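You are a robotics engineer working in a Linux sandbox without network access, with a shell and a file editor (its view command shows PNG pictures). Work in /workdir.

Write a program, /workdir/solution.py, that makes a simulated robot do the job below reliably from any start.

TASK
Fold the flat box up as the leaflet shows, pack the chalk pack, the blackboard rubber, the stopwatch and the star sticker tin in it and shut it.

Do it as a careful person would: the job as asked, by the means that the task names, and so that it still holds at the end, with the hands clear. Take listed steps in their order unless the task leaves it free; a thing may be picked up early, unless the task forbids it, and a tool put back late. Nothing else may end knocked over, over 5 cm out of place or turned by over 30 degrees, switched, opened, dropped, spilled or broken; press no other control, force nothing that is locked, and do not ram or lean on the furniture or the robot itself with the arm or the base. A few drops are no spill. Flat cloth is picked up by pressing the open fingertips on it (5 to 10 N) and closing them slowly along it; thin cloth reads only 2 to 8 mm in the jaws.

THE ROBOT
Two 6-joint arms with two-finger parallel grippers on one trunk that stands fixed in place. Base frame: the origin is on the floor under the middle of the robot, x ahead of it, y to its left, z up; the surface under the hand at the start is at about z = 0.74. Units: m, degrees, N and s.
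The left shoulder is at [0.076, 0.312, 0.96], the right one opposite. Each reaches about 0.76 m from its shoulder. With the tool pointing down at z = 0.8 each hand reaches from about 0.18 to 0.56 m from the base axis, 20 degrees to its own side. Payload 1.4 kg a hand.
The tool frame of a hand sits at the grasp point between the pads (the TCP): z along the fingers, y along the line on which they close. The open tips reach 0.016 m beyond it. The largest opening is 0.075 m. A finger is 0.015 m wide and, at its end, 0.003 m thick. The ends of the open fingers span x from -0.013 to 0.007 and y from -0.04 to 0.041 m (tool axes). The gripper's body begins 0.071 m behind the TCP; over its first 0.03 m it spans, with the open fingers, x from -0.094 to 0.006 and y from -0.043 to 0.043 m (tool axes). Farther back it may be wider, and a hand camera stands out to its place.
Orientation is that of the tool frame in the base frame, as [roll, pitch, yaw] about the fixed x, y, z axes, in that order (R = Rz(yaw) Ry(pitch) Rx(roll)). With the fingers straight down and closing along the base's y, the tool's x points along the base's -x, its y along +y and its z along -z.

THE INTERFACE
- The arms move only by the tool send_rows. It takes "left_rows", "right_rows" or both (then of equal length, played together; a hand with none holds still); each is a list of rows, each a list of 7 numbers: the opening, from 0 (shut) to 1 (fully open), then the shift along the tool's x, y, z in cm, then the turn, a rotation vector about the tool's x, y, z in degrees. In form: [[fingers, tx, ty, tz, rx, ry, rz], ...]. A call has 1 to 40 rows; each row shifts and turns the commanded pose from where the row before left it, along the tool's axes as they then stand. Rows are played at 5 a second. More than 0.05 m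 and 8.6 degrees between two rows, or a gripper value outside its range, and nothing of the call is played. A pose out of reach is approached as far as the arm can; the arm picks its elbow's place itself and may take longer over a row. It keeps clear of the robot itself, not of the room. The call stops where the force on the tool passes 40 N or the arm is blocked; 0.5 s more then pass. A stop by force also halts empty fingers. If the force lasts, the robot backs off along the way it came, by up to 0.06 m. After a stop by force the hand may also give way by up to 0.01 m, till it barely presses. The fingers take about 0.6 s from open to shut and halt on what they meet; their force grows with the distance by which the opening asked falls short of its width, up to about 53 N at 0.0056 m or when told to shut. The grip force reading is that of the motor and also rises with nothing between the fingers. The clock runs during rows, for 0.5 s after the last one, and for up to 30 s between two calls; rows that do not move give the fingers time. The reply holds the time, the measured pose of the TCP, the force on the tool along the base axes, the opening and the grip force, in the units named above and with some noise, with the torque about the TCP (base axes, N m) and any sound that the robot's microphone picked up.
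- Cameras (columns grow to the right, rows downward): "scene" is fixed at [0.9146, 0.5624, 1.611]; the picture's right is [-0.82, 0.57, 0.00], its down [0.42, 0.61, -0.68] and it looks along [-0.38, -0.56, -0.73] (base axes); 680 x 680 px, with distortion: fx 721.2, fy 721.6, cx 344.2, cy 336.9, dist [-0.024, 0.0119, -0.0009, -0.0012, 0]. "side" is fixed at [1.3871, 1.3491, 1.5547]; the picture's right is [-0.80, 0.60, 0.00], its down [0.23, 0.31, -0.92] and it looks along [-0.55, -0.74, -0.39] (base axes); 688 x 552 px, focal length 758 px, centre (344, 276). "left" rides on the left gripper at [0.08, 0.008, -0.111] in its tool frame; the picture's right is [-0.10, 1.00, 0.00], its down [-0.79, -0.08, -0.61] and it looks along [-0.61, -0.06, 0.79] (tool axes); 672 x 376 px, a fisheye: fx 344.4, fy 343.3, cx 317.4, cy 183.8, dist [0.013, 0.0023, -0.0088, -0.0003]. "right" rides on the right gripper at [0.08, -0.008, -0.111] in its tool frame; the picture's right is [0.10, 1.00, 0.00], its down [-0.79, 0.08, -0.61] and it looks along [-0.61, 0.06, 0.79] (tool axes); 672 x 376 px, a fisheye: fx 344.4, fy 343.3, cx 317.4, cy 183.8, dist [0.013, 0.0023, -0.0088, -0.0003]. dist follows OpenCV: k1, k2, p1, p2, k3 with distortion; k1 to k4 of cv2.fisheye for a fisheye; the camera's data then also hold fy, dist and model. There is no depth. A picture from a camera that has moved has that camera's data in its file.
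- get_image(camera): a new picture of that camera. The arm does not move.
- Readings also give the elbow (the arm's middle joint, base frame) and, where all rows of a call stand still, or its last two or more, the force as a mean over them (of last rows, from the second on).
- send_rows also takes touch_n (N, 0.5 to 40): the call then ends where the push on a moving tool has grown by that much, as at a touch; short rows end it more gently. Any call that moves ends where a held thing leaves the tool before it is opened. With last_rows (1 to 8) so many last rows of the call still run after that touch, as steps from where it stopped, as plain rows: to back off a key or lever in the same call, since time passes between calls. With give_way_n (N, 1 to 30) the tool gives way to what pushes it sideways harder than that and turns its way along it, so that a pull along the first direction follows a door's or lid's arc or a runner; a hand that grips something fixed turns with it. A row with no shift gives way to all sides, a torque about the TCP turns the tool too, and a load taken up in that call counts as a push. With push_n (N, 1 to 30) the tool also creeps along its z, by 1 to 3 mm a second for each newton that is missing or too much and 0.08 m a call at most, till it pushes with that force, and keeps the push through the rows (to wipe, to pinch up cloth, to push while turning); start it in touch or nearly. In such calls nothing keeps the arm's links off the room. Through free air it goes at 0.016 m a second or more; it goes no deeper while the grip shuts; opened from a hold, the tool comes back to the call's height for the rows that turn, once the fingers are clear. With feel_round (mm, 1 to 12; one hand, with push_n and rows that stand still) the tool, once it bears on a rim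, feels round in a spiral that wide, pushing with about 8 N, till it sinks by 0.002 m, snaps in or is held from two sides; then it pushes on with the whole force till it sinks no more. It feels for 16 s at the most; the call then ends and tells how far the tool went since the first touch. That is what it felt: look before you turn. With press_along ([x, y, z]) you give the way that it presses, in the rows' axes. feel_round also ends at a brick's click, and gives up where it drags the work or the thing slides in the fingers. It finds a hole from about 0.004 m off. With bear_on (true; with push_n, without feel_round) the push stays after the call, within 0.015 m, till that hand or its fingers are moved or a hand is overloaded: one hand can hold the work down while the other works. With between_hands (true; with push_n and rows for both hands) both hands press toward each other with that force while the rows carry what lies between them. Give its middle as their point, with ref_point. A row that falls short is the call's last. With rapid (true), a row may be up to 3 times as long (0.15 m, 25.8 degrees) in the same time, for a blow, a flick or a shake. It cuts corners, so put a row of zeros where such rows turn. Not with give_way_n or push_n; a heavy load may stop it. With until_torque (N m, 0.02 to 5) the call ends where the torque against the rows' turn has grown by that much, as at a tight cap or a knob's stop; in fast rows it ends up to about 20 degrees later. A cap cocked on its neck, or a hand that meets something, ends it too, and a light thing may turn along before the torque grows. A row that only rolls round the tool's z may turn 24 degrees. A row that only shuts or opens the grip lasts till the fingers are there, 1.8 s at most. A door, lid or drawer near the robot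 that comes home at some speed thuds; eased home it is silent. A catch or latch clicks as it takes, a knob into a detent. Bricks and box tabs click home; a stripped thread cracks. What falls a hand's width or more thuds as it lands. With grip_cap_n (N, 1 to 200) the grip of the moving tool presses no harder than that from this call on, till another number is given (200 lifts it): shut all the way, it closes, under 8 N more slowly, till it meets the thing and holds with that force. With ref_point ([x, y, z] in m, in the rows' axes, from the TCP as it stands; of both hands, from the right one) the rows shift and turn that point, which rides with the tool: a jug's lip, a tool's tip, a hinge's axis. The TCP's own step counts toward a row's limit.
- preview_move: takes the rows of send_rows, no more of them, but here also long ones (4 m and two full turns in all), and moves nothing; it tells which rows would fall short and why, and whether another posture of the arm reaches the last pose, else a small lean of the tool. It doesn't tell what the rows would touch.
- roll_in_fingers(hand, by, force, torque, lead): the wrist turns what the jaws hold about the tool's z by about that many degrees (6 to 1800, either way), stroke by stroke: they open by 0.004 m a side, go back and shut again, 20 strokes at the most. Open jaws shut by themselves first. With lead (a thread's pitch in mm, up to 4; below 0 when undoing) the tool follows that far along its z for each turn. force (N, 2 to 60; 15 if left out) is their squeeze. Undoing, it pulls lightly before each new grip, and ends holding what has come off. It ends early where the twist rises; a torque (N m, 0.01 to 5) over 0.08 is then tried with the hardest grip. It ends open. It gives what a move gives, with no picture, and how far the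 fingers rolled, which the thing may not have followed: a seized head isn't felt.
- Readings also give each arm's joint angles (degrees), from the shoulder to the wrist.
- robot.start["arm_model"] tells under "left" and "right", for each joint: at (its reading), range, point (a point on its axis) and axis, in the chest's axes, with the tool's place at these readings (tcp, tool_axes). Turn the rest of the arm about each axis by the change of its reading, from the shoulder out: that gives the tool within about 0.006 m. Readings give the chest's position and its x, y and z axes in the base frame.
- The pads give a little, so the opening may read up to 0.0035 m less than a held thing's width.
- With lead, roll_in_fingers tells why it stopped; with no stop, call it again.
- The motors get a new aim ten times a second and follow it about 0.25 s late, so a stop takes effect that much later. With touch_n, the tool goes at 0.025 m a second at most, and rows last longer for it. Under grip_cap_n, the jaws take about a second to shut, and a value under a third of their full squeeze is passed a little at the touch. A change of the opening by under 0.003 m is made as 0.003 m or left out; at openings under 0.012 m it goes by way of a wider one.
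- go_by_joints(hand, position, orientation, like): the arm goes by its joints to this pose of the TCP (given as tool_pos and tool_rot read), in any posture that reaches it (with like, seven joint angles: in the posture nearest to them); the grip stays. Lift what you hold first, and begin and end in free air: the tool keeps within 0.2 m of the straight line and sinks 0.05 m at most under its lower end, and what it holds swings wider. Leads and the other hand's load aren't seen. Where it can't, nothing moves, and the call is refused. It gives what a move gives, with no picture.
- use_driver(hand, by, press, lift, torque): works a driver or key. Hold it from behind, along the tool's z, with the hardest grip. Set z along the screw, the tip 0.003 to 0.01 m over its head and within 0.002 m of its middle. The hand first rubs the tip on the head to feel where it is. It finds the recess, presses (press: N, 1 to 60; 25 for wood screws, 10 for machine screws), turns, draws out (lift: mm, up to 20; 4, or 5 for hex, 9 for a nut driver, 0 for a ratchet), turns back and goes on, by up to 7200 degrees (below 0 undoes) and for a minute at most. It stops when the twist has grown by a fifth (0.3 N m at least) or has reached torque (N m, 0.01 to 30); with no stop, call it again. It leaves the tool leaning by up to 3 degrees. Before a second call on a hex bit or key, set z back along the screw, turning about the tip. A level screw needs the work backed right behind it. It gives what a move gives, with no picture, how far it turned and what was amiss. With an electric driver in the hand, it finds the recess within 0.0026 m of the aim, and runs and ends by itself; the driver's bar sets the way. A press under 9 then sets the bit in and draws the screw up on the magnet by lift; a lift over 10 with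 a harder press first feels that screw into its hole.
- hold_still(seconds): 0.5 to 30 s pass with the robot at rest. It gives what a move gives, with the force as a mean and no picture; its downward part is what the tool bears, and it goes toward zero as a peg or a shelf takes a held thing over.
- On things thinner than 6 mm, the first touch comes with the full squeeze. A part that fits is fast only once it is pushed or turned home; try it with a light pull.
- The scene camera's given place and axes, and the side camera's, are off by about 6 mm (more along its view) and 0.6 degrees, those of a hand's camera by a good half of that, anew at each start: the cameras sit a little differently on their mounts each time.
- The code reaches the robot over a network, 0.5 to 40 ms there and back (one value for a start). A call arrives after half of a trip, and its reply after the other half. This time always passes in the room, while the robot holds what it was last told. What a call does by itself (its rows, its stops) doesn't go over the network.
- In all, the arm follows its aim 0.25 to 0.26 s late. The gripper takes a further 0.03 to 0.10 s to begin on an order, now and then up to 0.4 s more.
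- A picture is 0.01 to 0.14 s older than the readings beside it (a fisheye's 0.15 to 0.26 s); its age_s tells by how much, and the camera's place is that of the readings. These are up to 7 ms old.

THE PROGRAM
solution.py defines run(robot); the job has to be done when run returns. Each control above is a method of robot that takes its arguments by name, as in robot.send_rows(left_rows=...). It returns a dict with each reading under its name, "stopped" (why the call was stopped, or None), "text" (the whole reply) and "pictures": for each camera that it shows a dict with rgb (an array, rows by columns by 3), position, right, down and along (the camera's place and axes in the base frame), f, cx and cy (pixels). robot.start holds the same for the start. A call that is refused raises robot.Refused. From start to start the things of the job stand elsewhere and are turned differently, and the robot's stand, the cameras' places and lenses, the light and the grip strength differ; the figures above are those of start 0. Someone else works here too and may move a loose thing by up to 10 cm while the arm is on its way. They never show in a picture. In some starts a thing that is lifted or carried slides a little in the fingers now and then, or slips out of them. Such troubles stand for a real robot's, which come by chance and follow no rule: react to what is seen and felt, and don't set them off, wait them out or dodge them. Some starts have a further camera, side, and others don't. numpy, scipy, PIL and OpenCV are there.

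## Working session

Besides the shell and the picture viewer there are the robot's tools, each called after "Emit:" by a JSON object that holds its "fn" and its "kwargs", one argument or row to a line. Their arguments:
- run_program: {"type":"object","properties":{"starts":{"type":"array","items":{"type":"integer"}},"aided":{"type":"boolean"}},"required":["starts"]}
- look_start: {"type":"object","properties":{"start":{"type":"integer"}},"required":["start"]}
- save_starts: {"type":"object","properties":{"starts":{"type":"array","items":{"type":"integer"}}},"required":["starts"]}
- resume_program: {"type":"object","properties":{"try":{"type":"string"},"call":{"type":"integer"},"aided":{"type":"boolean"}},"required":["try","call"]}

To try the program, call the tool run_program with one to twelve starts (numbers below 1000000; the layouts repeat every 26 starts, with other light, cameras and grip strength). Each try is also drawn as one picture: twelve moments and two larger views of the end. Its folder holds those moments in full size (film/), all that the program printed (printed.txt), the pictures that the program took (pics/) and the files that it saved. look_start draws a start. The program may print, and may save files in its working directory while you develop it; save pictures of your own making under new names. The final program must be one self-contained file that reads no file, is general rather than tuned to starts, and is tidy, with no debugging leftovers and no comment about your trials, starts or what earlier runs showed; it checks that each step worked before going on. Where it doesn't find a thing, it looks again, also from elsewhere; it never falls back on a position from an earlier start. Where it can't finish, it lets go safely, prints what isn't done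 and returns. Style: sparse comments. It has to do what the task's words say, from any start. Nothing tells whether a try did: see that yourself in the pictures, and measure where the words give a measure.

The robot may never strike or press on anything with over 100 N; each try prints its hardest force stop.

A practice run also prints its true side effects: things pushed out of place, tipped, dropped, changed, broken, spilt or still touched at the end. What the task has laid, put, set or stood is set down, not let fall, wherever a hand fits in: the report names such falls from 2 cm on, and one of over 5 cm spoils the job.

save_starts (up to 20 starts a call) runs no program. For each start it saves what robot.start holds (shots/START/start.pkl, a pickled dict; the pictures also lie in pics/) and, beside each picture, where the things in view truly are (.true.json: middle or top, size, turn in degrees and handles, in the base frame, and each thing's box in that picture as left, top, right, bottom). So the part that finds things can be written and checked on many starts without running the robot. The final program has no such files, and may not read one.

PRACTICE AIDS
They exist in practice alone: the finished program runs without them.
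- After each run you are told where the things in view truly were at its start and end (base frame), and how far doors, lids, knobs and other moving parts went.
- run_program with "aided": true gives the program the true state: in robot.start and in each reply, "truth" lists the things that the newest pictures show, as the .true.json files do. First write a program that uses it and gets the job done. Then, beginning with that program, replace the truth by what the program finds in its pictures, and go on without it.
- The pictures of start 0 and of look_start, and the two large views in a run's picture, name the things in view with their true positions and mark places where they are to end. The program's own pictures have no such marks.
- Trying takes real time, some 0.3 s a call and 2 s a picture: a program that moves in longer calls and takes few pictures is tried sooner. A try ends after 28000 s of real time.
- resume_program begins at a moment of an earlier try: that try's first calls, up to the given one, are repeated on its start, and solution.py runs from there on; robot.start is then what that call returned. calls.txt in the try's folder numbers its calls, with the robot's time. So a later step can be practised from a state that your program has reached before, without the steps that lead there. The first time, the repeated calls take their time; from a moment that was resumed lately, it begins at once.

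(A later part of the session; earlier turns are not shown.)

```bash
cd /workdir && cat job.py
```

```text
# ---------------------------------------------------------------- choosing moves

HOVER = 0.06 * Z


def natural(arm, p, lean=0, twist=0):
    """The camera and the lean toward the arm's own base."""
    inward = np.degrees(np.arctan2(0.3 * arm.side - p[1], 0.06 - p[0]))
    return attitude(inward + twist, lean, inward)


def lean_of(aim):
    return np.degrees(np.arccos(np.clip(-aim.R[2, 2], -1, 1)))


def margins(arm, paths, obstacles=(), other=None):
    """The least room along each of some equally long paths."""
    sweep = Sweep(arm, [aim for path in paths for aim in path])
    room = np.min([sweep.room] + [sweep.gap_from(thing) for thing in obstacles], 0)
    if other:
        room = np.minimum(room, sweep.gap_to(other))
    return room.reshape(len(paths), -1).min(1)


def about(aim, p, axis, degrees):
    Q = turn(axis, degrees)
    return aim.but(p=p + Q @ (aim.p - p), R=Q @ aim.R)


def carried(aim, old, new):
    Q = turn(Z, new.yaw - old.yaw)
    return aim.but(p=new.origin + Q @ (aim.p - old.origin), R=Q @ aim.R)


def between(old, new, share):
    return old.at(old.origin + (new.origin - old.origin) * share, old.yaw + wrap(new.yaw - old.yaw) * share)


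def folded_to(box, outcome):
    return box.folded({name: angle for name, (angle, _) in outcome.items()})


def slack(aim):
    return aim.but(force=np.zeros(3))


def backed(aim, distance, **changes):
    return slack(aim).but(-distance * aim.R[:, 2], **changes)


def widths(aim, *mm):
    return [aim.but(width=w * MM) for w in mm]


# ---------------------------------------------------------------- looking


class Station:
    """The robot with what it knows of the box, the table and the tray."""

    def __init__(self, robot):
        self.bot = Bot(robot)
        self.arms = self.left, self.right = self.bot.left, self.bot.right
        self.box = Box([0.4, -0.1, TABLE], -120)
        self.cameras = {name: Camera() for name in ('scene', 'left', 'right')}
        self.scene = self.cameras['scene'].view(robot.start['pictures']['scene'])
        self.lenses = {arm: View(robot.start['pictures'][arm.name]) for arm in self.arms}
        self.table = self.tray = self.kept_free = None
        self.hazards = []  # where a box that is lost from sight may be
        self.outcomes, self.goes = [{}], Counter()
        self.chance = np.random.default_rng(0)

    def other(self, arm):
        return self.right if arm is self.left else self.left

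    @property
    def around(self):
        return [thing for thing in (self.table, self.tray and Grown(self.tray, 0.012)) if thing] + self.hazards

    def go(self, goals, *more):
        berth = 0
        for chance in (None, self.chance, self.chance, self.chance):
            try:
                if travel(self.bot, goals, [self.box, *self.around, *more], berth, chance):
                    return
            except Short as reason:
                self.note(reason)
                berth = 0.03
        raise Again('no free way for the arms')

    def note(self, *what):
        pass

    def view(self, camera):
        return self.cameras[camera].view(self.bot.call('get_image', camera=camera)['pictures'][camera])

    def scene_view(self):
        view = self.view('scene')
        view.pose = self.scene.pose
        return view

    def hand_view(self, arm):
        self.bot.wait(0.5)
        view = self.view(arm.name)
        view.joints = arm.joints_of(view.pose)
        view.pose = arm.camera(view.joints, arm.errors)
        return view

    def in_sight(self, arm, aims, points):
        """How many of the points the hand's camera has in its picture, clear of the fingers, at each aim."""
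        lens, counts = self.lenses[arm], []
        for aim in aims:
            pose = aim.tcp + aim.R @ arm.mount[0], aim.R @ arm.mount[1]
            u, v = (lens.project(points, pose) / lens.size).T
            near = np.linalg.norm(points - pose[0], axis=1) < 0.45
            counts.append((near & (np.abs(u - 0.5) < 0.47) & (v > 0.03) & (v < 0.7)).sum())
        return np.array(counts)

    def viewpoints(self, arm, points, height=0.08):
        """Poses from which the hand's camera shows a good part of the points, the best first."""
        aims = []
        for _ in range(700):
            p = np.r_[points.mean(0)[:2] + self.chance.uniform(-0.22, 0.22, 2), TABLE + height + self.chance.uniform(0, 0.11)]
            aims.append(Aim(p, attitude(*self.chance.uniform(0, [360, 35, 360])), 0 if len(arm.load) else SPAN))
        free = margins(arm, [[aim] for aim in aims], [Grown(thing, 0.015) for thing in [self.box, *self.around]]) > 0.022
        aims = [aim for aim, ok in zip(aims, free) if ok and aim.p[0] > 0.2]
        counts = self.in_sight(arm, aims, points)
        return [aims[i] for i in np.argsort(-counts) if counts[i] > 0.45 * counts.max()]

    def stand_aside(self, points, arms=None):
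        """Park the arms where they hide least of the points from the scene camera."""
        eye, goals = self.scene.pose[0], {}
        for arm in arms or self.arms:
            places = parking(arm)[:3]
            balls = Sweep(arm, places).balls
            shadows = eye + (balls - eye) * ((eye[2] - TABLE) / (eye[2] - balls[..., 2:]))
            hidden = (np.linalg.norm(shadows[:, :, None] - points, axis=-1).min(1) < 0.07).mean(1)
            there = np.array([np.linalg.norm(place.p - arm.aim.p) < 0.01 for place in places])
            goals[arm] = places[np.argmin(hidden + [0.04, 0, 0.06] - 0.07 * there)]
        self.go(goals)

    def chart(self, views):
        self.table = Table(views, self.box, self.tray)
        self.right.wall = min(self.right.wall, self.table.right_end - 0.035)

    def find_blank(self):
        """Look for the flat blank with the scene camera, and with the hands' if that fails."""
        views = [self.scene]
        for attempt in range(5):
            if attempt:
                arm = self.arms[attempt % 2]
                self.go({arm: parking(arm)[1 + attempt // 2].but(R=natural(arm, parking(arm)[1 + attempt // 2].p))})
                views.append(self.hand_view(arm))
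            else:
                self.stand_aside(edge_points(self.box))
                views.append(self.scene_view())
            box = search_roughly(views[-1], Box([0.4, 0, TABLE], 0), 0.36, range(0, 360, 2))
            if Fix(views[-1].moved(), box).good:
                self.box, self.tray = box, TRAY.at((0.5, 0.1, TABLE), 0).found(views, 0.55)[0]
                self.chart(views)
                return views
        raise GiveUp('the flat box is nowhere to be seen')

    def tour(self, arm, count=9):
        """Picture the flat blank from postures that differ as much as they can."""
        aims = self.viewpoints(arm, edge_points(self.box))
        joints = np.array([inverse(arm.side, aim.tcp, aim.R)[0] for aim in aims]) * [2, 1.5, 1.5, 1, 1.3, 0.6]
        chosen = [0] if aims else []
        while len(chosen) < min(count, len(aims)):
            chosen.append(np.linalg.norm(joints[:, None] - joints[chosen], axis=-1).min(1).argmax())
        fixes = []
        while chosen:
            nearest = min(chosen, key=lambda i: np.abs(inverse(arm.side, aims[i].tcp, aims[i].R)[0] - arm.q).max())
            chosen.remove(nearest)
            with suppress(Again):
                self.go({arm: aims[nearest]})
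                view = self.hand_view(arm)
                fixes.append((view.joints, Fix(view, self.box)))
                view.shelve()
        self.stand_aside(edge_points(self.box), [arm])
        return fixes

    def survey(self):
        """Find the blank, and use it to learn where the hands and the cameras really are."""
        given = self.scene.pose
        for _ in range(3):
            self.scene.pose = given
            views = self.find_blank()
            fixes = {arm: self.tour(arm) for arm in self.arms}
            scene = self.scene_view()
            now = search(scene, search_roughly(scene, self.box, 0.12, range(-20, 21, 2)), 0.03, range(-4, 5, 2))[1]
            before = search(views[1], self.box, 0.03, range(-4, 5, 2))[1]
            good = min(sum(fix.good for _, fix in own) for own in fixes.values())
            if np.linalg.norm(now.origin - before.origin) > 0.007 or good < 5:
                continue
            self.box = calibrate(self.box, Fix(scene, now), fixes)
            for arm, own in fixes.items():
                arm.aim = Aim(arm.tip(), arm.pose()[1], SPAN)
                for q, fix in own:
                    fix.view.pose = arm.camera(q, arm.errors)
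                    views.append(fix.view)
            Q = turn(Z, self.box.yaw - now.yaw)
            scene.pose = self.box.origin + Q @ (given[0] - now.origin), Q @ given[1]
            resect(scene, self.box, SCENE_DOUBT, (8, 5, 3, 3))
            views[0].pose = views[1].pose = scene.pose
            self.scene, self.tray = scene, self.tray.found(views + [scene], 0.15)[0]
            self.chart(views + [scene])
            return
        raise GiveUp('the cameras could not be squared with the flat box')

    def box_view(self, arm=None):
        view = self.hand_view(arm) if arm else self.scene_view()
        balls = np.concatenate([arm_balls(own.side, own.joints(), np.array(own.width)) for own in self.arms])
        return view.hidden_by(balls, np.tile(RADII, 2) + 0.025)

    def glance(self):
        return [self.box_view()] + [self.box_view(arm) for arm in self.arms
                                    if self.in_sight(arm, [arm.aim], edge_points(self.box))[0] > 20]

    def expect(self, *outcomes):
        """The outcomes, the likeliest first. Each has an angle and a doubt for some folds, the chief one first."""
        self.outcomes = outcomes
        self.box = folded_to(self.box, outcomes[0])

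    def fit(self, views, place):
        """The outcome that fits best: the share of its edges that were found, the box, and what is still vague."""
        fits = []
        for rank, folds in enumerate(self.outcomes):
            doubts = {name: doubt for name, (_, doubt) in folds.items() if doubt}
            box, score, share, spread = track(views, folded_to(place, folds), doubts)
            vague = [name for i, name in enumerate(doubts) if spread[name] > (12 if i else max(3, doubts[name] / 8))]
            fits.append((score - 2 * rank, share, box, vague if spread['place'] < 2 else NAMES))
        best, share, box, vague = max(fits, key=lambda fit: fit[0])
        rivals = [rival for score, _, rival, _ in fits if score > best - 6]
        disputed = [name for name in NAMES if any(abs(rival.angles[name] - box.angles[name]) > 20 for rival in rivals)]
        return share, box, vague + disputed

    def refind(self, view, radius):
        """Search one view for a box that isn't where it was; its lid may have been bent as well."""
        bent = {name: (self.box.angles[name], 12) for name in family('back') if self.box.angles[name]}
        self.outcomes = [folds | bent | folds for folds in self.outcomes]
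        turns = min(round(300 * radius), 180)
        return self.fit([view], search(view, self.box, radius, range(-turns, turns, 2))[1])

    def look(self):
        """Find the box and its doubtful folds anew, from elsewhere if need be."""
        views, closer = self.glance(), 0
        for attempt in range(9):
            share, box, vague = self.fit(views, self.box)
            if share < 0.6 and attempt:
                share, box, _ = self.refind(views[-1], 0.11 + 0.04 * attempt)
                views, vague, closer = views[-1:], NAMES, 0
            self.hazards = [Grown(folded_to(self.box, folds), 0.06) for folds in self.outcomes if share < 0.6 and attempt]
            if share > 0.6:
                self.box = box
                if not vague or closer == 2:
                    self.outcomes = [{}]
                    return
            with suppress(Again):
                if attempt == 0 or share < 0.6 and attempt % 3 == 0:
                    self.stand_aside(edge_points(self.box))
                    views = views[1:] + [self.box_view()]
                else:
                    arm, closer = self.arms[attempt % 2], closer + 1
                    for aim in self.viewpoints(arm, edge_points(self.box, vague), 0.08 if share > 0.6 else 0.19)[:1]:
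                        self.go({arm: aim})
                        views.append(self.box_view(arm))
        raise GiveUp('the box is out of sight')

    def approach(self, goals, *more):
        """Go to where a step begins, and make sure that the box has stayed where it was."""
        self.go(goals, *more)
        self.confirm(goals, *more)

    def confirm(self, goals, *more):
        arm = max(goals, key=lambda arm: self.in_sight(arm, [arm.aim], edge_points(self.box))[0])
        edges = Edges(self.box_view(arm), self.box).match(4)
        if edges.found.sum() < 0.55 * edges.seen.sum() + 4:
            before = self.box
            self.look()
            if np.abs(before.local(self.box.point((0, 100, 0))) - [0, 100, 0]).max() > 3 or abs(before.yaw - self.box.yaw) > 1.5:
                raise Again('the box has moved')
            self.go(goals, *more)
```

```bash
cd /workdir && ls && cat mk.sh ev.sh f.sh g.sh && cat x4.py && sed -n 1,330p sight.py
```

```text
a1.py
a2.py
a3.py
bak
cal0.py
cal1.py
cal14.pkl
cal14b.pkl
cal2.py
core.py
dbg1.py
dev.py
dev2.py
devbot.py
e1.py
e10.py
e11.py
e12.py
e13.py
e2.py
e3.py
e4.py
e5.py
e6.py
e7.py
e8.py
e9.py
ed.py
ends.py
ev.sh
f.sh
fin.py
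fit0.py
fit1.py
fit14.pkl
fitcol.py
fitcol2.py
fitcol3.py
fold.py
g.sh
inbox.py
it.py
it2.py
it3.py
it4.py
it5.py
it6.py
it7.py
it8.py
it9.py
job.py
kin0.py
lay.py
lg.py
lg2.py
lg3.py
lg4.py
lg5.py
lg6.py
lib0.py
lib1.py
lid.py
main.py
mem.py
mk.sh
mock.py
mock2.py
mos.py
old_core.py
old_plan.py
p1.py
pack.py
pics
places.py
plan.py
runs
sc.py
sc2.py
sc3.py
scan1.py
scan2.py
scan3.py
scan4.py
scan5.py
scan6.py
sheet.py
shots
show.py
sight.py
solution.py
st1.py
start0
steps.py
sv1.py
sv2.py
sv3.py
sv4.py
sv5.py
sv6.py
t1.py
t2.py
t3.py
t4.py
t5.py
t5.sh
t6.py
t7.py
t7.sh
t8.py
t9.py
tl.py
tr.py
v
vt.py
wb1.py
x1.py
x2.py
x3.py
x4.py
x5.py
x6.py
x7.py
x8.py
x9.py
#!/bin/bash
cd /workdir; cat core.py plan.py sight.py job.py fold.py lid.py pack.py main.py dev2.py $1.py > solution.py
#!/bin/bash
for r in /workdir/runs/$1_*; do echo ${r##*/}; grep -E '^    [a-zA-Z]|STOP|thud' $r/moves.txt | grep -vE '^    (left|right) -?[0-9]|^    (chalk|black|stopw|star)[a-z ]* [0-9. ]+$|I=(89|90) T.*held thing' | cut -c1-${W:-170}; done
#!/bin/bash
# f.sh RUN 'from-regex' N : filtered moves;  f.sh RUN : outline only
F=/workdir/runs/$1/moves.txt
if [ -z "$2" ]; then grep -v -E '^  \. |^    (left|right) [-0-9]|^    (star|stop|black|chalk)[a-z ]+ 0\.' $F | cut -c1-${W:-170}
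else sed -n "/$2/,\$p" $F | head -${3:-40} | sed -E 's/ (LB|RB|F|I|Lw|Rw)=(8[6-9]|9[0-9])//g; s/ T[0-9]+//' | cut -c1-${W:-170}; fi
#!/bin/bash
grep -v -E '^    (left|right) [-0-9]' /workdir/runs/$1/moves.txt | sed -n "/$2/,\$p" | head -${3:-30} | sed -E 's/ (LB|RB|F|I|Lw|Rw)=(8[6-9]|9[0-9])//g; s/ T[0-9]+//; s/^  \. //' | cut -c1-${W:-150}
def run(robot):
    global QUIET
    job=begin(robot,Packer);QUIET=True
    try: do_job(job)
    except Exception: print(err())
    finally: finish(job)


# ---------------------------------------------------------------- seeing the box

HALF_OUTLINES = {
    'side': [(150.8, -83), (150.8, 83)],
    'front ear': [(149.5, -84), (149, -125), (139, -142), (104.5, -142), (104.5, -86)],
    'back ear': [(104.5, 86), (104.5, 138.5), (140, 138.5), (149, 122), (149.5, 84)],
    'wing': [(99, 142), (117.5, 154), (137.8, 186), (137.8, 274), (99, 289)],
    'front': [(102, -88), (102, -135)],
    'inner': [(98.5, -143), (96.5, -190.5), (75, -190.5), (39, -193), (0, -190.5)],
    'back': [(102, 88), (102, 135)],
    'tuck': [(92, 300), (82, 338.5), (0, 338.5)],
}
NAMES = list(PANELS)
EXTENTS = np.array([PANELS[name][3] for name in NAMES], float)


def _edges():
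    """Short pieces of the blank's cut edges and creases: panel, the panel hinged there, middle, way along, way out."""
    lines = [('base', 'base', (s * 41, -79.5), (s * 72, -79.5)) for s in (-1, 1)]
    for name, (parent, out, distance, (x0, x1, y0, y1)) in PANELS.items():
        if parent:
            ends = [(out[0] * distance, y) for y in (y0, y1)] if out[0] else [(x, out[1] * distance) for x in (x0, x1)]
            lines.append((parent, name, *ends))
    for part, half in HALF_OUTLINES.items():
        for s, side in ((-1, 'left'), (1, 'right')):
            name = part if part in PANELS else f'{side} {part}'
            lines += [(name, None, (s * a[0], a[1]), (s * b[0], b[1])) for a, b in zip(half, half[1:])]
    pieces = []
    for name, hinged, a, b in lines:
        a, b = np.array([*a, MID]), np.array([*b, MID])
        n = max(1, round(np.linalg.norm(b - a) / 14))
        out = np.cross(unit(b - a), Z)
        out *= np.sign(out[:2] @ (a[:2] - EXTENTS[NAMES.index(name)].reshape(2, 2).mean(1))) * (hinged is None)
        pieces += [(NAMES.index(name), NAMES.index(hinged or name), a + (b - a) * (i + 0.5) / n, unit(b - a), out)
                   for i in range(n)]
    beside_slots = [piece[2][1] == -86.5 and 32 < abs(piece[2][0]) < 80 for piece in pieces]
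    return (np.array(column)[~np.array(beside_slots)] for column in zip(*pieces))


OWNER, HINGED, SPOTS, TANGENTS, OUTWARD = _edges()
IS_CUT = OUTWARD.any(1)
PITCH = 0.5  # mm between the samples of a profile across an edge


def panel_frames(box):
    return tuple(np.array(part) for part in zip(*(box.frame(name) for name in NAMES)))


def family(name):
    return [name] + [kin for child in NAMES if PANELS[child][0] == name for kin in family(child)]


def belongs(names):
    return np.isin(OWNER, [NAMES.index(name) for name in names])


def edge_points(box, names=NAMES):
    R, t = panel_frames(box)
    return (np.einsum('nij,nj->ni', R[OWNER], SPOTS * MM) + t[OWNER])[belongs(names)]


def sample(image, uv):
    flat = np.clip(uv, -9, 9999).reshape(-1, uv.shape[-2], 2).astype(np.float32)
    values = cv2.remap(image, flat, None, cv2.INTER_LINEAR, borderValue=(np.nan,) * 3)
    return values.reshape(uv.shape[:-1] + image.shape[2:])


def credit(strength):
    """How much an edge response of about 1 or more speaks for an edge there; nothing where the view is blocked."""
    return np.nan_to_num(strength / (1 + np.abs(strength)) - 0.4)


class View:
    def __init__(self, picture, gain=1):
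        self.lens, self.gain = picture, np.float32(gain)
        self.pose, self.size = camera_pose(picture), np.array(picture['rgb'].shape[1::-1])
        size, self.play = (11, 0.5) if picture.get('model') == 'fisheye' else (5, 0.06)
        self.foreign = cv2.morphologyEx((~self.warm).astype(np.uint8), cv2.MORPH_OPEN, np.ones((size, size)))
        self.near_card = cv2.dilate(1 - self.foreign, np.ones((7, 7))).astype(np.float32)
        self.tone = self.card_tone = self.tone_without(self.foreign)

    @property
    def rgb(self):
        return self.lens['rgb'].astype(np.float32) * self.gain

    @property
    def soft(self):
        return cv2.GaussianBlur(self.rgb, (0, 0), 1.5)

    @property
    def warm(self):
        red, _, blue = cv2.split(self.soft)
        return red > 1.15 * blue + 5

    def shelve(self):
        """Free the memory that only the search for edges needs."""
        del self.foreign, self.near_card, self.tone, self.card_tone

    def tone_without(self, mask):
        tone = np.log(self.rgb + 10)
        tone[cv2.dilate(mask, np.ones((5, 5))) > 0] = np.nan
        return tone

    def hidden_by(self, balls, radii):
        """Take only these balls to block the view, and whatever else isn't card or wood to lie behind the box."""
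        offsets, mask = (balls - self.pose[0]) @ self.pose[1], np.zeros_like(self.foreign)
        sizes = 1.1 * self.lens['f'] * np.arcsin(np.minimum(radii / np.linalg.norm(offsets, axis=1), 1))
        for uv, size in zip(self.project(balls)[offsets[:, 2] > 0], sizes[offsets[:, 2] > 0]):
            cv2.circle(mask, uv.astype(int).tolist(), int(size), 1, -1)
        self.tone = self.tone_without(self.foreign * mask)
        return self

    def moved(self, by=0, w=(0, 0, 0)):
        view = copy.copy(self)
        view.pose = self.pose[0] + by, spin(w) @ self.pose[1]
        return view

    def project(self, points, pose=None):
        position, axes = pose or self.pose
        x, y, z = np.moveaxis((points - position) @ axes, -1, 0)
        k = [*self.lens.get('dist', ()), 0, 0, 0, 0, 0]
        if self.lens.get('model') == 'fisheye':
            r = np.hypot(x, y) + 1e-12
            a = np.minimum(np.arctan2(r, z), 1.5)
            gain = a * np.polyval([k[3], k[2], k[1], k[0], 1], a * a) / r
            u, v = x * gain, y * gain
        else:
            x, y = np.clip(np.array([x, y]) / np.maximum(z, 1e-3), -1.2, 1.2)
            r = x * x + y * y
            gain = np.polyval([k[4], k[1], k[0], 1], r)
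            u = x * gain + 2 * k[2] * x * y + k[3] * (r + 2 * x * x)
            v = y * gain + k[2] * (r + 2 * y * y) + 2 * k[3] * x * y
        return np.stack([self.lens['cx'] + self.lens['f'] * u, self.lens['cy'] + self.lens.get('fy', self.lens['f']) * v], -1)

    def shows(self, points):
        uv = self.project(points)
        return ((uv > 4) & (uv < self.size - 5)).all(-1)


class Camera:
    """Evens out a camera's colour cast and brightness by how the wooden top has looked in its first pictures."""

    WOOD = np.array([140, 119, 89])

    def __init__(self):
        self.woods = []

    def learn(self, view):
        points = table_grid((0.22, -0.4), (45, 70), 0.01).reshape(-1, 3)
        points = points[view.shows(points) & ((points - view.pose[0]) @ view.pose[1][:, 2] > 0.05)]
        if len(points) > 300:
            colours = sample(view.soft, view.project(points)[None])[0]
            colours = colours[colours[:, 0] >= 0.6 * np.percentile(colours[:, 0], 90)]
            warmer = colours[np.argsort(colours[:, 0] / (colours[:, 2] + 1))][len(colours) // 2:]
            self.woods.append(np.median(warmer, 0))

    def view(self, picture):
        if len(self.woods) < 10:
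            self.learn(View(picture))
        return View(picture, self.WOOD / np.median(self.woods or [self.WOOD], 0))


class Edges:
    """The pieces of edge that a view should show of a box, with what the picture holds across each of them."""

    def __init__(self, view, box, chosen=True, in_picture=True):
        self.view = view
        R, t = panel_frames(box)
        eye = np.einsum('nij,ni->nj', R, view.pose[0] - t) / MM
        sight = unit(eye[OWNER] - SPOTS)
        spots = SPOTS + Z * (MID * np.sign(sight[:, 2]) * ((sight * OUTWARD).sum(1) < 0.15))[:, None]
        points = np.einsum('nij,nj->ni', R[OWNER], spots * MM) + t[OWNER]
        near = np.einsum('kij,nki->nkj', R, points[:, None] - t) / MM
        share = (MID - near[..., 2]) / (eye[:, 2] - near[..., 2] + 1e-9)
        hit = (near + share[..., None] * (eye - near))[..., :2]
        hidden = ((hit > EXTENTS[:, ::2] + 1) & (hit < EXTENTS[:, 1::2] - 1)).all(-1) & (share > 0.008)
        slant = np.linalg.norm(np.cross(sight, TANGENTS), axis=1)
        is_line = ~IS_CUT & (np.einsum('ni,ni->n', R[OWNER, :, 2], R[HINGED, :, 2]) > 0.85)
        shown = ~hidden.any(1) & (slant > 0.35) & ~(is_line & (np.abs(sight[:, 2]) < 0.4 * slant))
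        self.index = np.flatnonzero(chosen & shown & (view.shows(points) | (not in_picture)))
        self.spots, self.points, self.owner = spots[self.index], points[self.index], OWNER[self.index]
        self.tangents = np.einsum('nij,nj->ni', R[self.owner], TANGENTS[self.index])
        self.is_line = is_line[self.index]
        self.is_face = ((sight * OUTWARD).sum(1) > 0.35)[self.index]
        self.uv = view.project(self.points)
        self.along = view.project(self.points + self.tangents * MM) - self.uv
        self.normal = unit(self.along[:, ::-1] * [1, -1])
        across = unit(np.cross(self.tangents, self.points - view.pose[0]))
        self.scale = np.abs(((view.project(self.points + across * MM) - self.uv) * self.normal).sum(1))

    def strength(self, reach):
        """Edge response up to `reach` mm to either side: a dark band for an open crease, else flutes or a change of colour."""
        n = round(reach / PITCH)
        if not len(self.index):
            return np.zeros((0, 2 * n + 1))
        across = np.arange(-n - 18, n + 19)[:, None, None] * PITCH * (self.normal * self.scale[:, None])[:, None, None]
        uv = self.uv[:, None, None] + across + np.linspace(-6, 6, 7)[:, None] * self.along[:, None, None]
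        strips = sample(self.view.tone, np.swapaxes(uv, 1, 2))
        profile, ripple = strips.mean(1), strips.mean(3).std(1)

        def blur(values, mm, order=0):
            return ndimage.gaussian_filter1d(values, mm / PITCH, 1, order, truncate=2.3)

        band = (blur(profile, 4) - blur(profile, 2)).mean(2) / 0.008
        change = blur(np.sqrt((blur(profile, 1.1, 1) ** 2).mean(2)), 1.2) / 0.007
        flutes = np.maximum(blur(ripple, 1.3) - blur(ripple, 4), 0) / 0.006
        change = np.where(self.is_face[:, None], 0.8 * blur(change, 1) + flutes, change)
        near_card = sample(self.view.near_card, uv[:, :, 3])
        return (np.where(self.is_line[:, None], band, change) * near_card)[:, 18:-18]

    def shares(self):
        """Pieces that fall on one another in the picture share what it shows there."""
        apart = self.uv[:, None] - self.uv
        across = np.abs((apart * self.normal).sum(-1)) < 3 * self.scale
        along = np.abs((apart * self.along).sum(-1)) < 7 * (self.along ** 2).sum(1)
        return 1 / (across & along & (np.abs(self.normal @ self.normal.T) > 0.95)).sum(0).clip(1)

    def match(self, reach):
        strength = self.strength(reach)
        self.seen = np.isfinite(strength).mean(1) > 0.6
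        strength = np.nan_to_num(strength)
        rows, n = np.arange(len(strength)), strength.shape[1] // 2
        best = (strength * (1 - 0.4 * np.linspace(-1, 1, 2 * n + 1) ** 2))[:, 1:-1].argmax(1) + 1
        a, b, c = (strength[rows, best + i] for i in (-1, 0, 1))
        self.offset = (best - n + np.clip(0.5 * (a - c) / np.minimum(a - 2 * b + c, -1e-6), -2, 2)) * PITCH
        self.found = self.seen & (b > 0.7) & (np.abs(self.offset) < reach - PITCH)
        self.weight = self.found * self.shares() * np.minimum(b / 2, 1) / np.hypot(0.8, 0.4 / self.scale)
        return self

    def shifts(self, points=None, pose=None):
        uv = self.view.project(self.points if points is None else points, pose)
        return ((uv - self.uv) * self.normal).sum(1) / self.scale

    def misses(self, points=None, pose=None):
        return (self.shifts(points, pose) - self.offset) * self.weight

    def carried(self, frames):
        R, t = frames
        return np.einsum('nij,nj->ni', R[self.owner], self.spots * MM) + t[self.owner]


def table_grid(corner, shape, cell, height=TABLE):
    i, j = np.mgrid[:shape[0], :shape[1]]
    return np.stack([corner[0] + i * cell, corner[1] + j * cell, np.full(shape, height)], -1)


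def search(view, box, radius, yaws, cell=0.002):
    """Slide and turn the box's low edges over the picture as it lies on the table; gives the best place."""
    n, border = round(radius / cell), round(0.42 / cell)
    corner = box.origin[:2] - (n + border) * cell
    image = sample(view.card_tone, view.project(table_grid(corner, (2 * (n + border) + 1,) * 2, cell, TABLE + 0.003)))
    blocked = cv2.dilate(np.isnan(image[..., 0]).astype(np.uint8), np.ones((7, 7))) > 0
    image = np.nan_to_num(image)
    i, j = np.mgrid[-6:7, -6:7] * cell / MM
    maps = {}
    for k in range(18):
        c, s = heading(10 * k)[:2]
        across, window = j * c - i * s, np.exp(-0.5 * ((i * c + j * s) / 5) ** 2)
        narrow, wide, fine = (w / w.sum() for w in (window * np.exp(-0.5 * (across / mm) ** 2) for mm in (2.3, 4.6, 1.6)))
        band = cv2.filter2D(image.mean(2), -1, wide - narrow) / 0.008
        change = np.sqrt((cv2.filter2D(image, -1, fine * across / 1.6 ** 2) ** 2).mean(2)) / 0.012
        for is_line, strength in ((True, band), (False, change)):
            maps[k, is_line] = cv2.blur(np.where(blocked, 0, credit(strength) + 0.2 * is_line), (2, 2)).astype(np.float32)
    best = -np.inf, box
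    eye = view.pose[0]
    for yaw in yaws:
        turned = box.at(box.origin, box.yaw + yaw)
        edges = Edges(view, turned, in_picture=False)
        ends = np.array([edges.points, edges.points + edges.tangents * MM])
        ends = eye + (ends - eye) * ((eye[2] - TABLE - 0.003) / (eye[2] - ends[..., 2:]))
        bins = np.rint(np.degrees(np.arctan2(*(ends[1] - ends[0]).T[1::-1])) / 10).astype(int) % 18
        cells = np.rint((ends[0, :, :2] - box.origin[:2]) / cell).astype(int)
        low = (edges.points[:, 2] < TABLE + 0.06) & (np.abs(cells) < border).all(1)
        total = np.zeros((2 * n + 1,) * 2, np.float32)
        for (a, b), k, is_line in zip(cells[low] + border, bins[low], edges.is_line[low]):
            total += maps[k, is_line][a:a + 2 * n + 1, b:b + 2 * n + 1]
        if total.max() > best[0]:
            shift = (np.array(np.unravel_index(total.argmax(), total.shape)) - n) * cell
            best = total.max(), box.at(box.origin + [*shift, 0], turned.yaw)
    return best


def search_roughly(view, box, radius, yaws):
    """The same for a camera that isn't calibrated yet; a slight error of scale would spoil the match."""
    return max((search(view.moved(up * Z), box, radius, yaws) for up in (0, -0.016, 0.016)), key=lambda fit: fit[0])[1]


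def soften(misses, scale):
    return np.sign(misses) * scale * np.sqrt(np.log1p((misses / scale) ** 2))


def shifted(box, d):
    """The box moved by mm along the table and turned by degrees."""
    return box.at(box.origin + [d[0] * MM, d[1] * MM, 0], box.yaw + d[2])


def best_shift(views, box, chosen, reach=60):
    grid = np.mgrid[-30:31:2, -30:31:2, -9:9.1:1].reshape(3, -1).T
    total = -((grid / [12, 12, 4]) ** 2).sum(1)
    for view in views:
        edges = Edges(view, box, chosen)
        credits = ndimage.maximum_filter1d(credit(edges.strength(reach)), 3, 1)
        credits[:, [0, -1]] = 0
        slopes = np.array([edges.shifts(edges.carried(panel_frames(shifted(box, d)))) for d in np.eye(3)])
        for row, slope in zip(credits, slopes.T):
            total += row.take(np.rint((grid @ slope + reach) / PITCH).astype(int), mode='clip')
    return shifted(box, grid[total.argmax()])


def evidence(views, box, chosen=True):
    edges = [Edges(view, box, chosen) for view in views]
    return sum(credit(e.strength(1)).max(1, initial=-1) @ e.shares() for e in edges)


def best_angle(views, box, name, doubt, chosen):
    """The fold's likeliest angle, and by how much rival angles leave it in doubt."""
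    angles = box.angles[name] + np.arange(-2 * doubt, 2 * doubt + 1, 1.5 if name in ('back', 'lid') else 2.5)
    angles = angles[(angles > (-65 if 'ear' in name else -6)) & (angles < {'inner': 100, 'back': 92, 'lid': 94}.get(name, 125))]
    surprise = 0.4 * ((angles - box.angles[name]) / doubt) ** 2
    scores = [evidence(views, box.folded({name: angle}), chosen) for angle in angles] - surprise
    best = angles[scores.argmax()]
    return box.folded({name: best}), np.sqrt(np.average((angles - best) ** 2, weights=np.exp(1.5 * (scores - scores.max()))))


def refine(views, box, doubts, chosen):
    """Fit the box's place and folds to the nearest edges, with a little play in each camera's aim."""
    prior = np.r_[20, 20, 6, list(doubts.values()), np.repeat([view.play for view in views], 3)]
    first = 3 + len(doubts)
```

```bash
cd /workdir && ls runs/112_start134 | head -20; cat runs/112_start134/printed.txt | tail -20; sed -n 585,680p runs/112_start134/calls.txt | cut -c1-170; ls runs/112_start134/pics | grep png | tail -45 | tr '\n' ' '
```

```text
calls.txt
film
film.png
pics
printed.txt
solution.py
Stuck at: folding in the right wing. Not done: folding its lid, packing it, shutting it.
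585 915.0 s send_rows
586 923.5 s hold_still
587 923.5 s preview_move
588 928.2 s send_rows
589 928.2 s preview_move
590 930.8 s send_rows
591 930.8 s get_image
592 931.8 s hold_still
593 931.9 s get_image
594 932.9 s hold_still
595 932.9 s get_image
596 936.0 s preview_move
597 937.5 s send_rows
598 937.5 s preview_move
599 939.6 s send_rows
600 940.7 s hold_still
601 940.7 s get_image
602 940.7 s preview_move
603 942.2 s send_rows
604 942.2 s preview_move
605 944.2 s send_rows
606 944.2 s preview_move
607 945.3 s send_rows
608 945.3 s preview_move
609 947.8 s send_rows
610 947.9 s preview_move
611 954.7 s send_rows
612 975.2 s hold_still
613 975.2 s preview_move
614 978.3 s send_rows
615 978.3 s preview_move
616 980.6 s send_rows
617 980.6 s preview_move
618 983.0 s send_rows
619 983.0 s get_image
620 984.0 s hold_still
621 984.0 s get_image
622 985.1 s hold_still
623 985.1 s get_image
624 987.4 s preview_move
625 993.1 s send_rows
626 993.2 s preview_move
627 995.3 s send_rows
628 995.3 s get_image
629 997.7 s preview_move
630 1001.0 s send_rows
631 1002.0 s hold_still
632 1002.0 s get_image
633 1005.5 s preview_move
634 1011.6 s send_rows
635 1011.6 s preview_move
636 1018.9 s send_rows
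637 1019.9 s hold_still
638 1019.9 s get_image
639 1023.7 s preview_move
640 1026.6 s send_rows
641 1026.7 s preview_move
642 1028.0 s send_rows
643 1028.0 s preview_move
644 1030.3 s send_rows
645 1031.3 s hold_still
646 1031.3 s get_image
647 1031.4 s preview_move
648 1032.9 s send_rows
649 1032.9 s preview_move
650 1035.0 s send_rows
651 1035.0 s preview_move
652 1036.1 s send_rows
653 1036.1 s preview_move
654 1038.2 s send_rows
655 1038.3 s preview_move
656 1040.6 s send_rows
657 1040.6 s preview_move
658 1041.8 s send_rows
659 1041.8 s preview_move
660 1044.1 s send_rows
661 1044.1 s preview_move
662 1045.4 s send_rows
663 1045.5 s get_image
664 1046.5 s hold_still
665 1046.5 s get_image
666 1047.6 s hold_still
667 1047.6 s get_image
668 1049.8 s preview_move
669 1050.7 s send_rows
670 1050.7 s preview_move
671 1052.5 s send_rows
672 1053.5 s hold_still
673 1053.5 s get_image
674 1053.6 s preview_move
675 1055.1 s send_rows
676 1055.1 s preview_move
677 1057.0 s send_rows
678 1057.1 s preview_move
679 1058.2 s send_rows
680 1058.2 s preview_move
574_left.png 576_right.png 581_scene.png 585_right.png 591_left.png 600_scene.png 602_left.png 604_right.png 610_left.png 630_scene.png 632_left.png 634_right.png 640_left.png 659_scene.png 661_left.png 663_right.png 668_scene.png 672_right.png 678_left.png 686_left.png 703_scene.png 705_left.png 707_right.png 713_left.png 730_scene.png 732_left.png 734_right.png 739_scene.png 743_right.png 749_left.png 758_scene.png 760_left.png 762_right.png 770_left.png 787_scene.png 789_left.png 791_right.png 797_left.png 814_scene.png 816_left.png 818_right.png 824_left.png 841_scene.png 843_left.png 845_right.png 
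```

```bash
cd /workdir && sed -n 330,400p sight.py; cat dev2.py | head -150; cat t7.sh
```

```text
    first = 3 + len(doubts)

    def model(d):
        return shifted(box, d).folded({name: box.angles[name] + change for name, change in zip(doubts, d[3:])})

    def aimed(d):
        return [view.moved(w=np.radians(w)) for view, w in zip(views, d[first:].reshape(-1, 3))]

    def misses(d):
        frames = panel_frames(model(d))
        return np.concatenate([soften(e.misses(e.carried(frames), view.pose), reach / 3) / 2
                               for e, view in zip(edges, aimed(d))] + [d / prior])

    d = np.zeros(len(prior))
    for reach in (7, 4, 3):
        edges = [Edges(view, model(d), chosen).match(reach) for view in aimed(d)]
        fit = least_squares(misses, d, xtol=1e-3, ftol=1e-3, max_nfev=8)
        d = fit.x
    spread = np.sqrt(np.diag(np.linalg.inv(fit.jac.T @ fit.jac)))
    share = sum(e.found.sum() for e in edges) / (20 + sum(e.seen.sum() for e in edges))
    return aimed(d), model(d), share, {'place': spread[:2].max(), **dict(zip(doubts, spread[3:]))}


def track(views, box, doubts):
    """Fit the box to the views; `doubts` has the degrees by which folds may be off.

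    Gives the box, the evidence for it, the share of its edges that were found, and how far off each fold may still be.
    """
    def settled(names):
        return ~belongs([kin for name in names for kin in family(name)])

    unsure, rivals = [name for name in NAMES if name in doubts], {}
    box = best_shift(views, box, settled(unsure))
    aimed, box = refine(views, box, {}, settled(unsure))[:2]
    for i, name in enumerate(unsure):
        box, rivals[name] = best_angle(aimed, box, name, doubts[name], settled(unsure[i + 1:]))
    folds = {name: doubts.get(name, 2) for name in NAMES if box.angles[name] and name != 'top'}
    aimed, box, share, spread = refine(views, box, folds, True)
    return box, evidence(aimed, box), share, {**spread, **{name: max(spread.get(name, 0), rivals[name]) for name in unsure}}


# ---------------------------------------------------------------- calibration

SCENE_DOUBT = np.array([0.008] * 3 + [0.011] * 3)
HAND_DOUBT = np.array([0.015] * 3 + [0.07] * 3)
ARM_DOUBT = np.array([0.03] * 6 + [0.004] * 3 + [0.006] * 3 + [1e-4, 0.001, 0.002, 0.01, 0.03, 0.01])
FINGERTIPS = np.array([[7, -38.5, 11.5], [7, 38.5, 11.5]]) * MM


def resect(view, box, doubt, reaches):
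    """Move the camera till the flat blank's edges fit; gives the number found and the pose's covariance."""
    position, axes = view.pose
    d = np.zeros(6)

    def pose(d):
        return position + d[:3], spin(d[3:]) @ axes

    for reach in reaches:
        edges = Edges(view, box).match(reach)
        fit = least_squares(lambda d: np.r_[soften(edges.misses(pose=pose(d)), reach / 3) / 2, d / doubt], d,
                            x_scale=0.01, max_nfev=12)
        d = fit.x
        view.pose = pose(d)
    return edges, np.linalg.inv(fit.jac.T @ fit.jac)


class Fix:
    """Where a picture puts its camera relative to the flat blank."""

    def __init__(self, view, box):
        self.view, self.given = view, view.pose

import pickle,os,sys,time,traceback
SHORT={'left side':'Ls','right side':'Rs','left front ear':'LF','right front ear':'RF','left back ear':'LB','right back ear':'RB','front':'F','inner':'I','back':'B','lid':'lid','tuck':'tk','left wing':'Lw','right wing':'Rw'}
LONG={'front':'front wall','top':'wall top','inner':'inner wall','back':'back wall','tuck':'lid flap','left wing':'left lid wing','right wing':'right lid wing'}
I=lambda v:'('+','.join('%d'%round(x) for x in v)+')'
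class Proxy:
    def __init__(s,robot): s.robot,s.start,s.Refused,s.n,s.truth,s.fresh,s.t=robot,robot.start,robot.Refused,0,{},set(),0;s.take(robot.start)
    def take(s,r):
        s.t=r.get('time_s',s.t)
        if r.get('truth'): s.fresh={x['name'] for x in r['truth']};s.truth.update({x['name']:x for x in r['truth']})
    def __getattr__(s,k):
        def f(**kw):
            s.n+=1;t0=time.time();r=getattr(s.robot,k)(**kw);TIMES[k]+=time.time()-t0;s.take(r)
            for c,p in r.get('pictures',{}).items(): p['n']=s.n
            if k in('send_rows','hold_still') and JOB[0] and JOB[0].table and kw.get('seconds',9)>2: say('  .',arms=[a for a in JOB[0].arms if a.name+'_rows' in kw or a.busy],reply=r)
            return r
        return f
TIMES=Counter();T0=time.time();JOB=[None];VERBOSE=False;LOG=[];STATES={};SEEN=set()
def true_box(P):
    t=P.truth;fb=t['flat box'];yaw=fb['yaw']
    if {'flat box back wall','flat box front wall'}<=P.fresh:
        d=np.array(t['flat box back wall']['pivot'])-t['flat box front wall']['pivot'];yaw=np.degrees(np.arctan2(d[1],d[0]))-90
    a={k:t['flat box '+LONG.get(k,k)]['now'] for k in NAMES if 'flat box '+LONG.get(k,k) in t};a['inner']=a['top']=(a.get('inner',0)+a.get('top',0))/2
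    return Box([*fb['centre'][:2],.74],yaw).folded(a)
def say(tag,arms=(),reply=None,show=None):
    job=JOB[0];P=job.bot.robot;b=job.box;out=f'{tag} #{P.n} t{P.t:.0f}'
    if 'flat box' in P.truth:
        T=true_box(P);out+=f" d{I(b.local(T.origin)[:2])}{wrap(T.yaw-b.yaw):+.0f}"+(f" tilt{P.truth['flat box']['tilt']}" if P.truth['flat box']['tilt']>1 else '')
        for k in SHORT:
            fresh='flat box '+LONG.get(k,k) in P.fresh
            if reply is not None:
                if fresh and abs(T.angles[k]-b.angles[k])>3: out+=f' {SHORT[k]}={T.angles[k]:.0f}'
            elif k in(show or()) or fresh and abs(T.angles[k]-b.angles[k])>3.5: out+=f" {SHORT[k]}={b.angles[k]:.0f}/{T.angles[k]:.0f}{'' if fresh else '?'}"
    else: out+=' '+I([*b.origin[:2]*1000,b.yaw])+''.join(f' {SHORT[k]}={b.angles[k]:.0f}' for k in show or())
    if reply is not None:
        old=job.bot.reply;job.bot.reply=reply
        if ' I=' in out or ' F=' in out: out+=' T%.0f'%P.truth.get('flat box wall top',{}).get('now',-1)
        for h in arms: out+=f" |{h.name[0]} {I(b.local(h.tip(h.aim.at)))}{'e'+I(b.R.T@e*1000) if np.linalg.norm(e:=h.tip(h.aim.at)-h.aim.p)>.005 and h.aim.p[2]<.8 else ''} F{I(b.R.T@h.read('ft_force'))} w{1000*h.width:.0f}"
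        job.bot.reply=old
        out+=''.join(' '+l[:60] for l in reply['text'].split('\n') if 'click' in l or 'thud' in l or 'stopped' in l)
    if reply is not None: out=re.sub(r' (LF|RF|Ls|Rs)=(8[7-9]|9[0-5])| t\d+','',out).replace('stopped in row','STOP')
    if reply is None or VERBOSE: print(out)
    else: MOVES.append(out)
MOVES=[];_print=print;QUIET=False;SUM=[]
def print(*a,**k):
    line=' '.join(map(str,a));MOVES.append(line)
    if not QUIET or re.match('Stuck|The box|Not done|real|.*Error',line,re.S): _print(line)
def snapshot(job):
    d={k:v for k,v in vars(job).items() if k not in('hazards','bot','arms','left','right','lenses','scene','table')}
    d['cameras']={k:c.woods for k,c in job.cameras.items()}
    d['tray']=job.tray and(job.tray.origin,job.tray.yaw)
    return pickle.dumps(plain(dict(job=d,arms=[{k:v for k,v in vars(a).items() if k!='bot'} for a in job.arms],n=job.bot.robot.n)))
def plain(x):
    if isinstance(x,Box): return ('Box',x.origin,x.yaw,x.angles)
    if isinstance(x,Aim): return ('Aim',vars(x))
    if isinstance(x,Grown): return None
    if isinstance(x,Thing): return ('Thing',[k for k,v in THINGS().items() if v.colour is x.colour][0],x.origin,x.yaw)
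    if isinstance(x,dict): return {k:plain(v) for k,v in x.items()}
    if isinstance(x,list): return [plain(v) for v in x]
    return x
THINGS=lambda:{'tray':TRAY,**globals().get('ITEMS',{})}
def rich(x):
    if isinstance(x,tuple) and x and isinstance(x[0],str):
        return Box(*x[1:]) if x[0]=='Box' else Aim(**x[1]) if x[0]=='Aim' else THINGS()[x[1]].at(*x[2:]) if x[0]=='Thing' else x
    if isinstance(x,dict): return {k:rich(v) for k,v in x.items()}
    if isinstance(x,list): return [rich(v) for v in x]
    return x
LASTROWS=[0]
def instrument(cls):
    hb=View.hidden_by;View.hidden_by=lambda v,*b:(setattr(v,'balls',b),hb(v,*b))[1]
    rows=Bot.rows
    def rows2(s,p): LASTROWS[0]=rows(s,p);return LASTROWS[0]
    Bot.rows=rows2
    look,survey,achieve,trk=cls.look,cls.survey,cls.achieve,track
    def track2(views,box,doubts):
        r=trk(views,box,doubts);track2.last=f'v{len(views)} s{r[2]:.2f}'
        P=JOB[0].bot.robot
        LOG.append(dict(n=P.n,views=[(dict(v.lens,rgb=np.clip(v.rgb,0,255).round().astype(np.uint8)),v.pose) for v in views],balls=[getattr(v,'balls',None) for v in views],prior=plain(box),doubts=dict(doubts),truth='flat box' in P.truth and plain(true_box(P)),fresh=set(P.fresh)));return r
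    globals()['track']=track2
    def look2(s,*a,**k):
        d=s.outcomes[0];r=look(s,*a,**k);say('  look '+track2.last+' '+I([*s.box.origin[:2]*1000,wrap(s.box.yaw)]),show=d);STATES[s.bot.robot.n]=snapshot(s);return r
    def survey2(s):
        survey(s);say('survey '+I([*s.box.origin[:2]*1000,s.box.yaw]));STATES[s.bot.robot.n]=snapshot(s)
    def achieve2(s,what,*a,**k):
        if not a[1](s.box.angles): print(what,'at',I([*s.box.origin[:2]*1000,s.box.yaw]))
        SUM.append(' '+''.join(x[0] for x in what.split()[-3:] if x not in('the','in','up'))+':')
        try: return achieve(s,what,*a,**k)
        finally: SUM.append('!'*(s.goes['setback']-1))
    for nm in('carry','drag','slide_tray'): setattr(cls,nm,(lambda f,c:lambda s,g:(SUM.append(c),f(s,g))[1])(getattr(cls,nm),nm[0]))
    cls.look,cls.survey,cls.achieve=look2,survey2,achieve2
    def note(s,*w):
        if isinstance(w[0],Short):
            k=min(int(n) for n in re.findall(r'fall short\D*(\d+)',str(w[0])))-1;row=LASTROWS[0][min(k,len(LASTROWS[0])-1)]
            w=(re.sub(r'would fall short|the arm would|; short.*','',str(w[0])),[(I(np.degrees(v[1]['q'])),round(1000*Sweep(a,[v[1]['aim']]).room[0]),round(1000*Sweep(a,[v[1]['aim']]).gap_to(Sweep(s.other(a),[s.other(a).aim]))[0])) for a,v in row.items()],[I(np.degrees(a.q)) for a in s.arms])
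        if 0: w=(re.sub(r'row \d+.*?\(|; no clear.*|; another.*','',str(w[0])),'gap',float(Sweep(s.left,[s.left.aim]).gap_to(Sweep(s.right,[s.right.aim]))[0]),'room',[round(1000*Sweep(a,[a.aim]).room[0]) for a in s.arms],[I(np.degrees(a.q)) for a in s.arms])
        if w[0] in globals().get('ITEMS',()) and len(w)==2: return MOVES.append('    %s %.2f'%w)
        if w[0] in('left','right'): return MOVES.append('    '+' '.join(str(round(1000*x) if isinstance(x,(float,np.floating)) else x) for x in w))
        note0(s,*w)
    cls.note=note
    note0=lambda s,*w:print('   ',*[round(1000*x) if isinstance(x,(float,np.floating)) else str(x)[:200] for x in w])
def begin(robot,cls,run=None,call=None):
    instrument(cls);P=Proxy(robot)
    if run:
        import glob;d=pickle.load(open(glob.glob(f'/workdir/runs/{run}*/state.pkl')[0],'rb'));st=rich(pickle.loads(d['states'][call]));STATES.update({k:v for k,v in d['states'].items() if k<=call})
        P.n=call;first=robot.start if 'left_tool_pos' in robot.start else P.hold_still(seconds=.5)
        P.start=dict(first,pictures=d['pictures']);job=cls(P);cams=job.cameras;vars(job).update(st['job']);[setattr(cams[k],'woods',w) for k,w in st['job'].get('cameras',{}).items()];job.cameras=cams;job.outcomes=[{}];job.goes=Counter(job.goes);job.tray=TRAY.at(*st['job']['tray']);job.scene.pose=d['scene']
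        job.table=Table.__new__(Table);vars(job.table).update(d['table'])
        for a,v in zip(job.arms,st['arms']): vars(a).update(v)
    else: job=cls(P)
    JOB[0]=job;return job
def finish(job,pics=True):
    print('real s',round(time.time()-T0),'cpu',round(time.process_time()),re.sub(r' \w+:(?= |$)','',''.join(SUM)))
    open('moves.txt','w').write('\n'.join(MOVES))
    pickle.dump(dict(states=STATES,pictures=job.bot.robot.start['pictures'],scene=job.scene.pose,table=job.table and vars(job.table)),open('state.pkl','wb'))
    if pics:
        for e in LOG: e['views']=[({k:v for k,v in l.items() if k!='rgb'},cv2.imencode('.png',np.clip(l['rgb'],0,255).round().astype(np.uint8))[1],p) for l,p in e['views']]
        pickle.dump(LOG,open('log.pkl','wb'))
def err():
    e=sys.exc_info()[1]
    return repr(e) if isinstance(e,GiveUp) else '\n'.join(l for l in traceback.format_exc().split('\n') if '^^' not in l and '~~' not in l)[-500:]
#!/bin/bash
cd /workdir; ./mk.sh x7; echo "RUN,CALL,WIDTH=$1" >> solution.py
```

```bash
cd /workdir && python - <<'E'
from PIL import Image
P='runs/112_start134/pics/'
names=['668_scene','672_right','678_left','663_right','661_left']
W=Image.new('RGB',(1360,1130))
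W.paste(Image.open(P+'668_scene.png'),(0,0))
W.paste(Image.open(P+'672_right.png'),(684,0))
W.paste(Image.open(P+'678_left.png'),(684,378))
W.paste(Image.open(P+'663_right.png'),(684,754))
W.paste(Image.open(P+'661_left.png'),(0,754))
W.save('v/a.png')
E
cat runs/112_start134/pics/668_scene.json | head -c 600; ls runs/112_start134/pics | grep -v png | tail -5
```

```text
{"position": [0.5111, 0.7649, 1.5143], "right": [-0.9935, 0.114, 0.0], "down": [0.075, 0.6541, -0.7527], "along": [-0.0858, -0.7478, -0.6584], "f": 768.3, "cx": 344.2, "cy": 336.9, "fy": 768.8, "dist": [-0.024, 0.0119, -0.0009, -0.0012, 0], "model": "radial", "age_s": 0.024}818_right.json
824_left.json
841_scene.json
843_left.json
845_right.json
```

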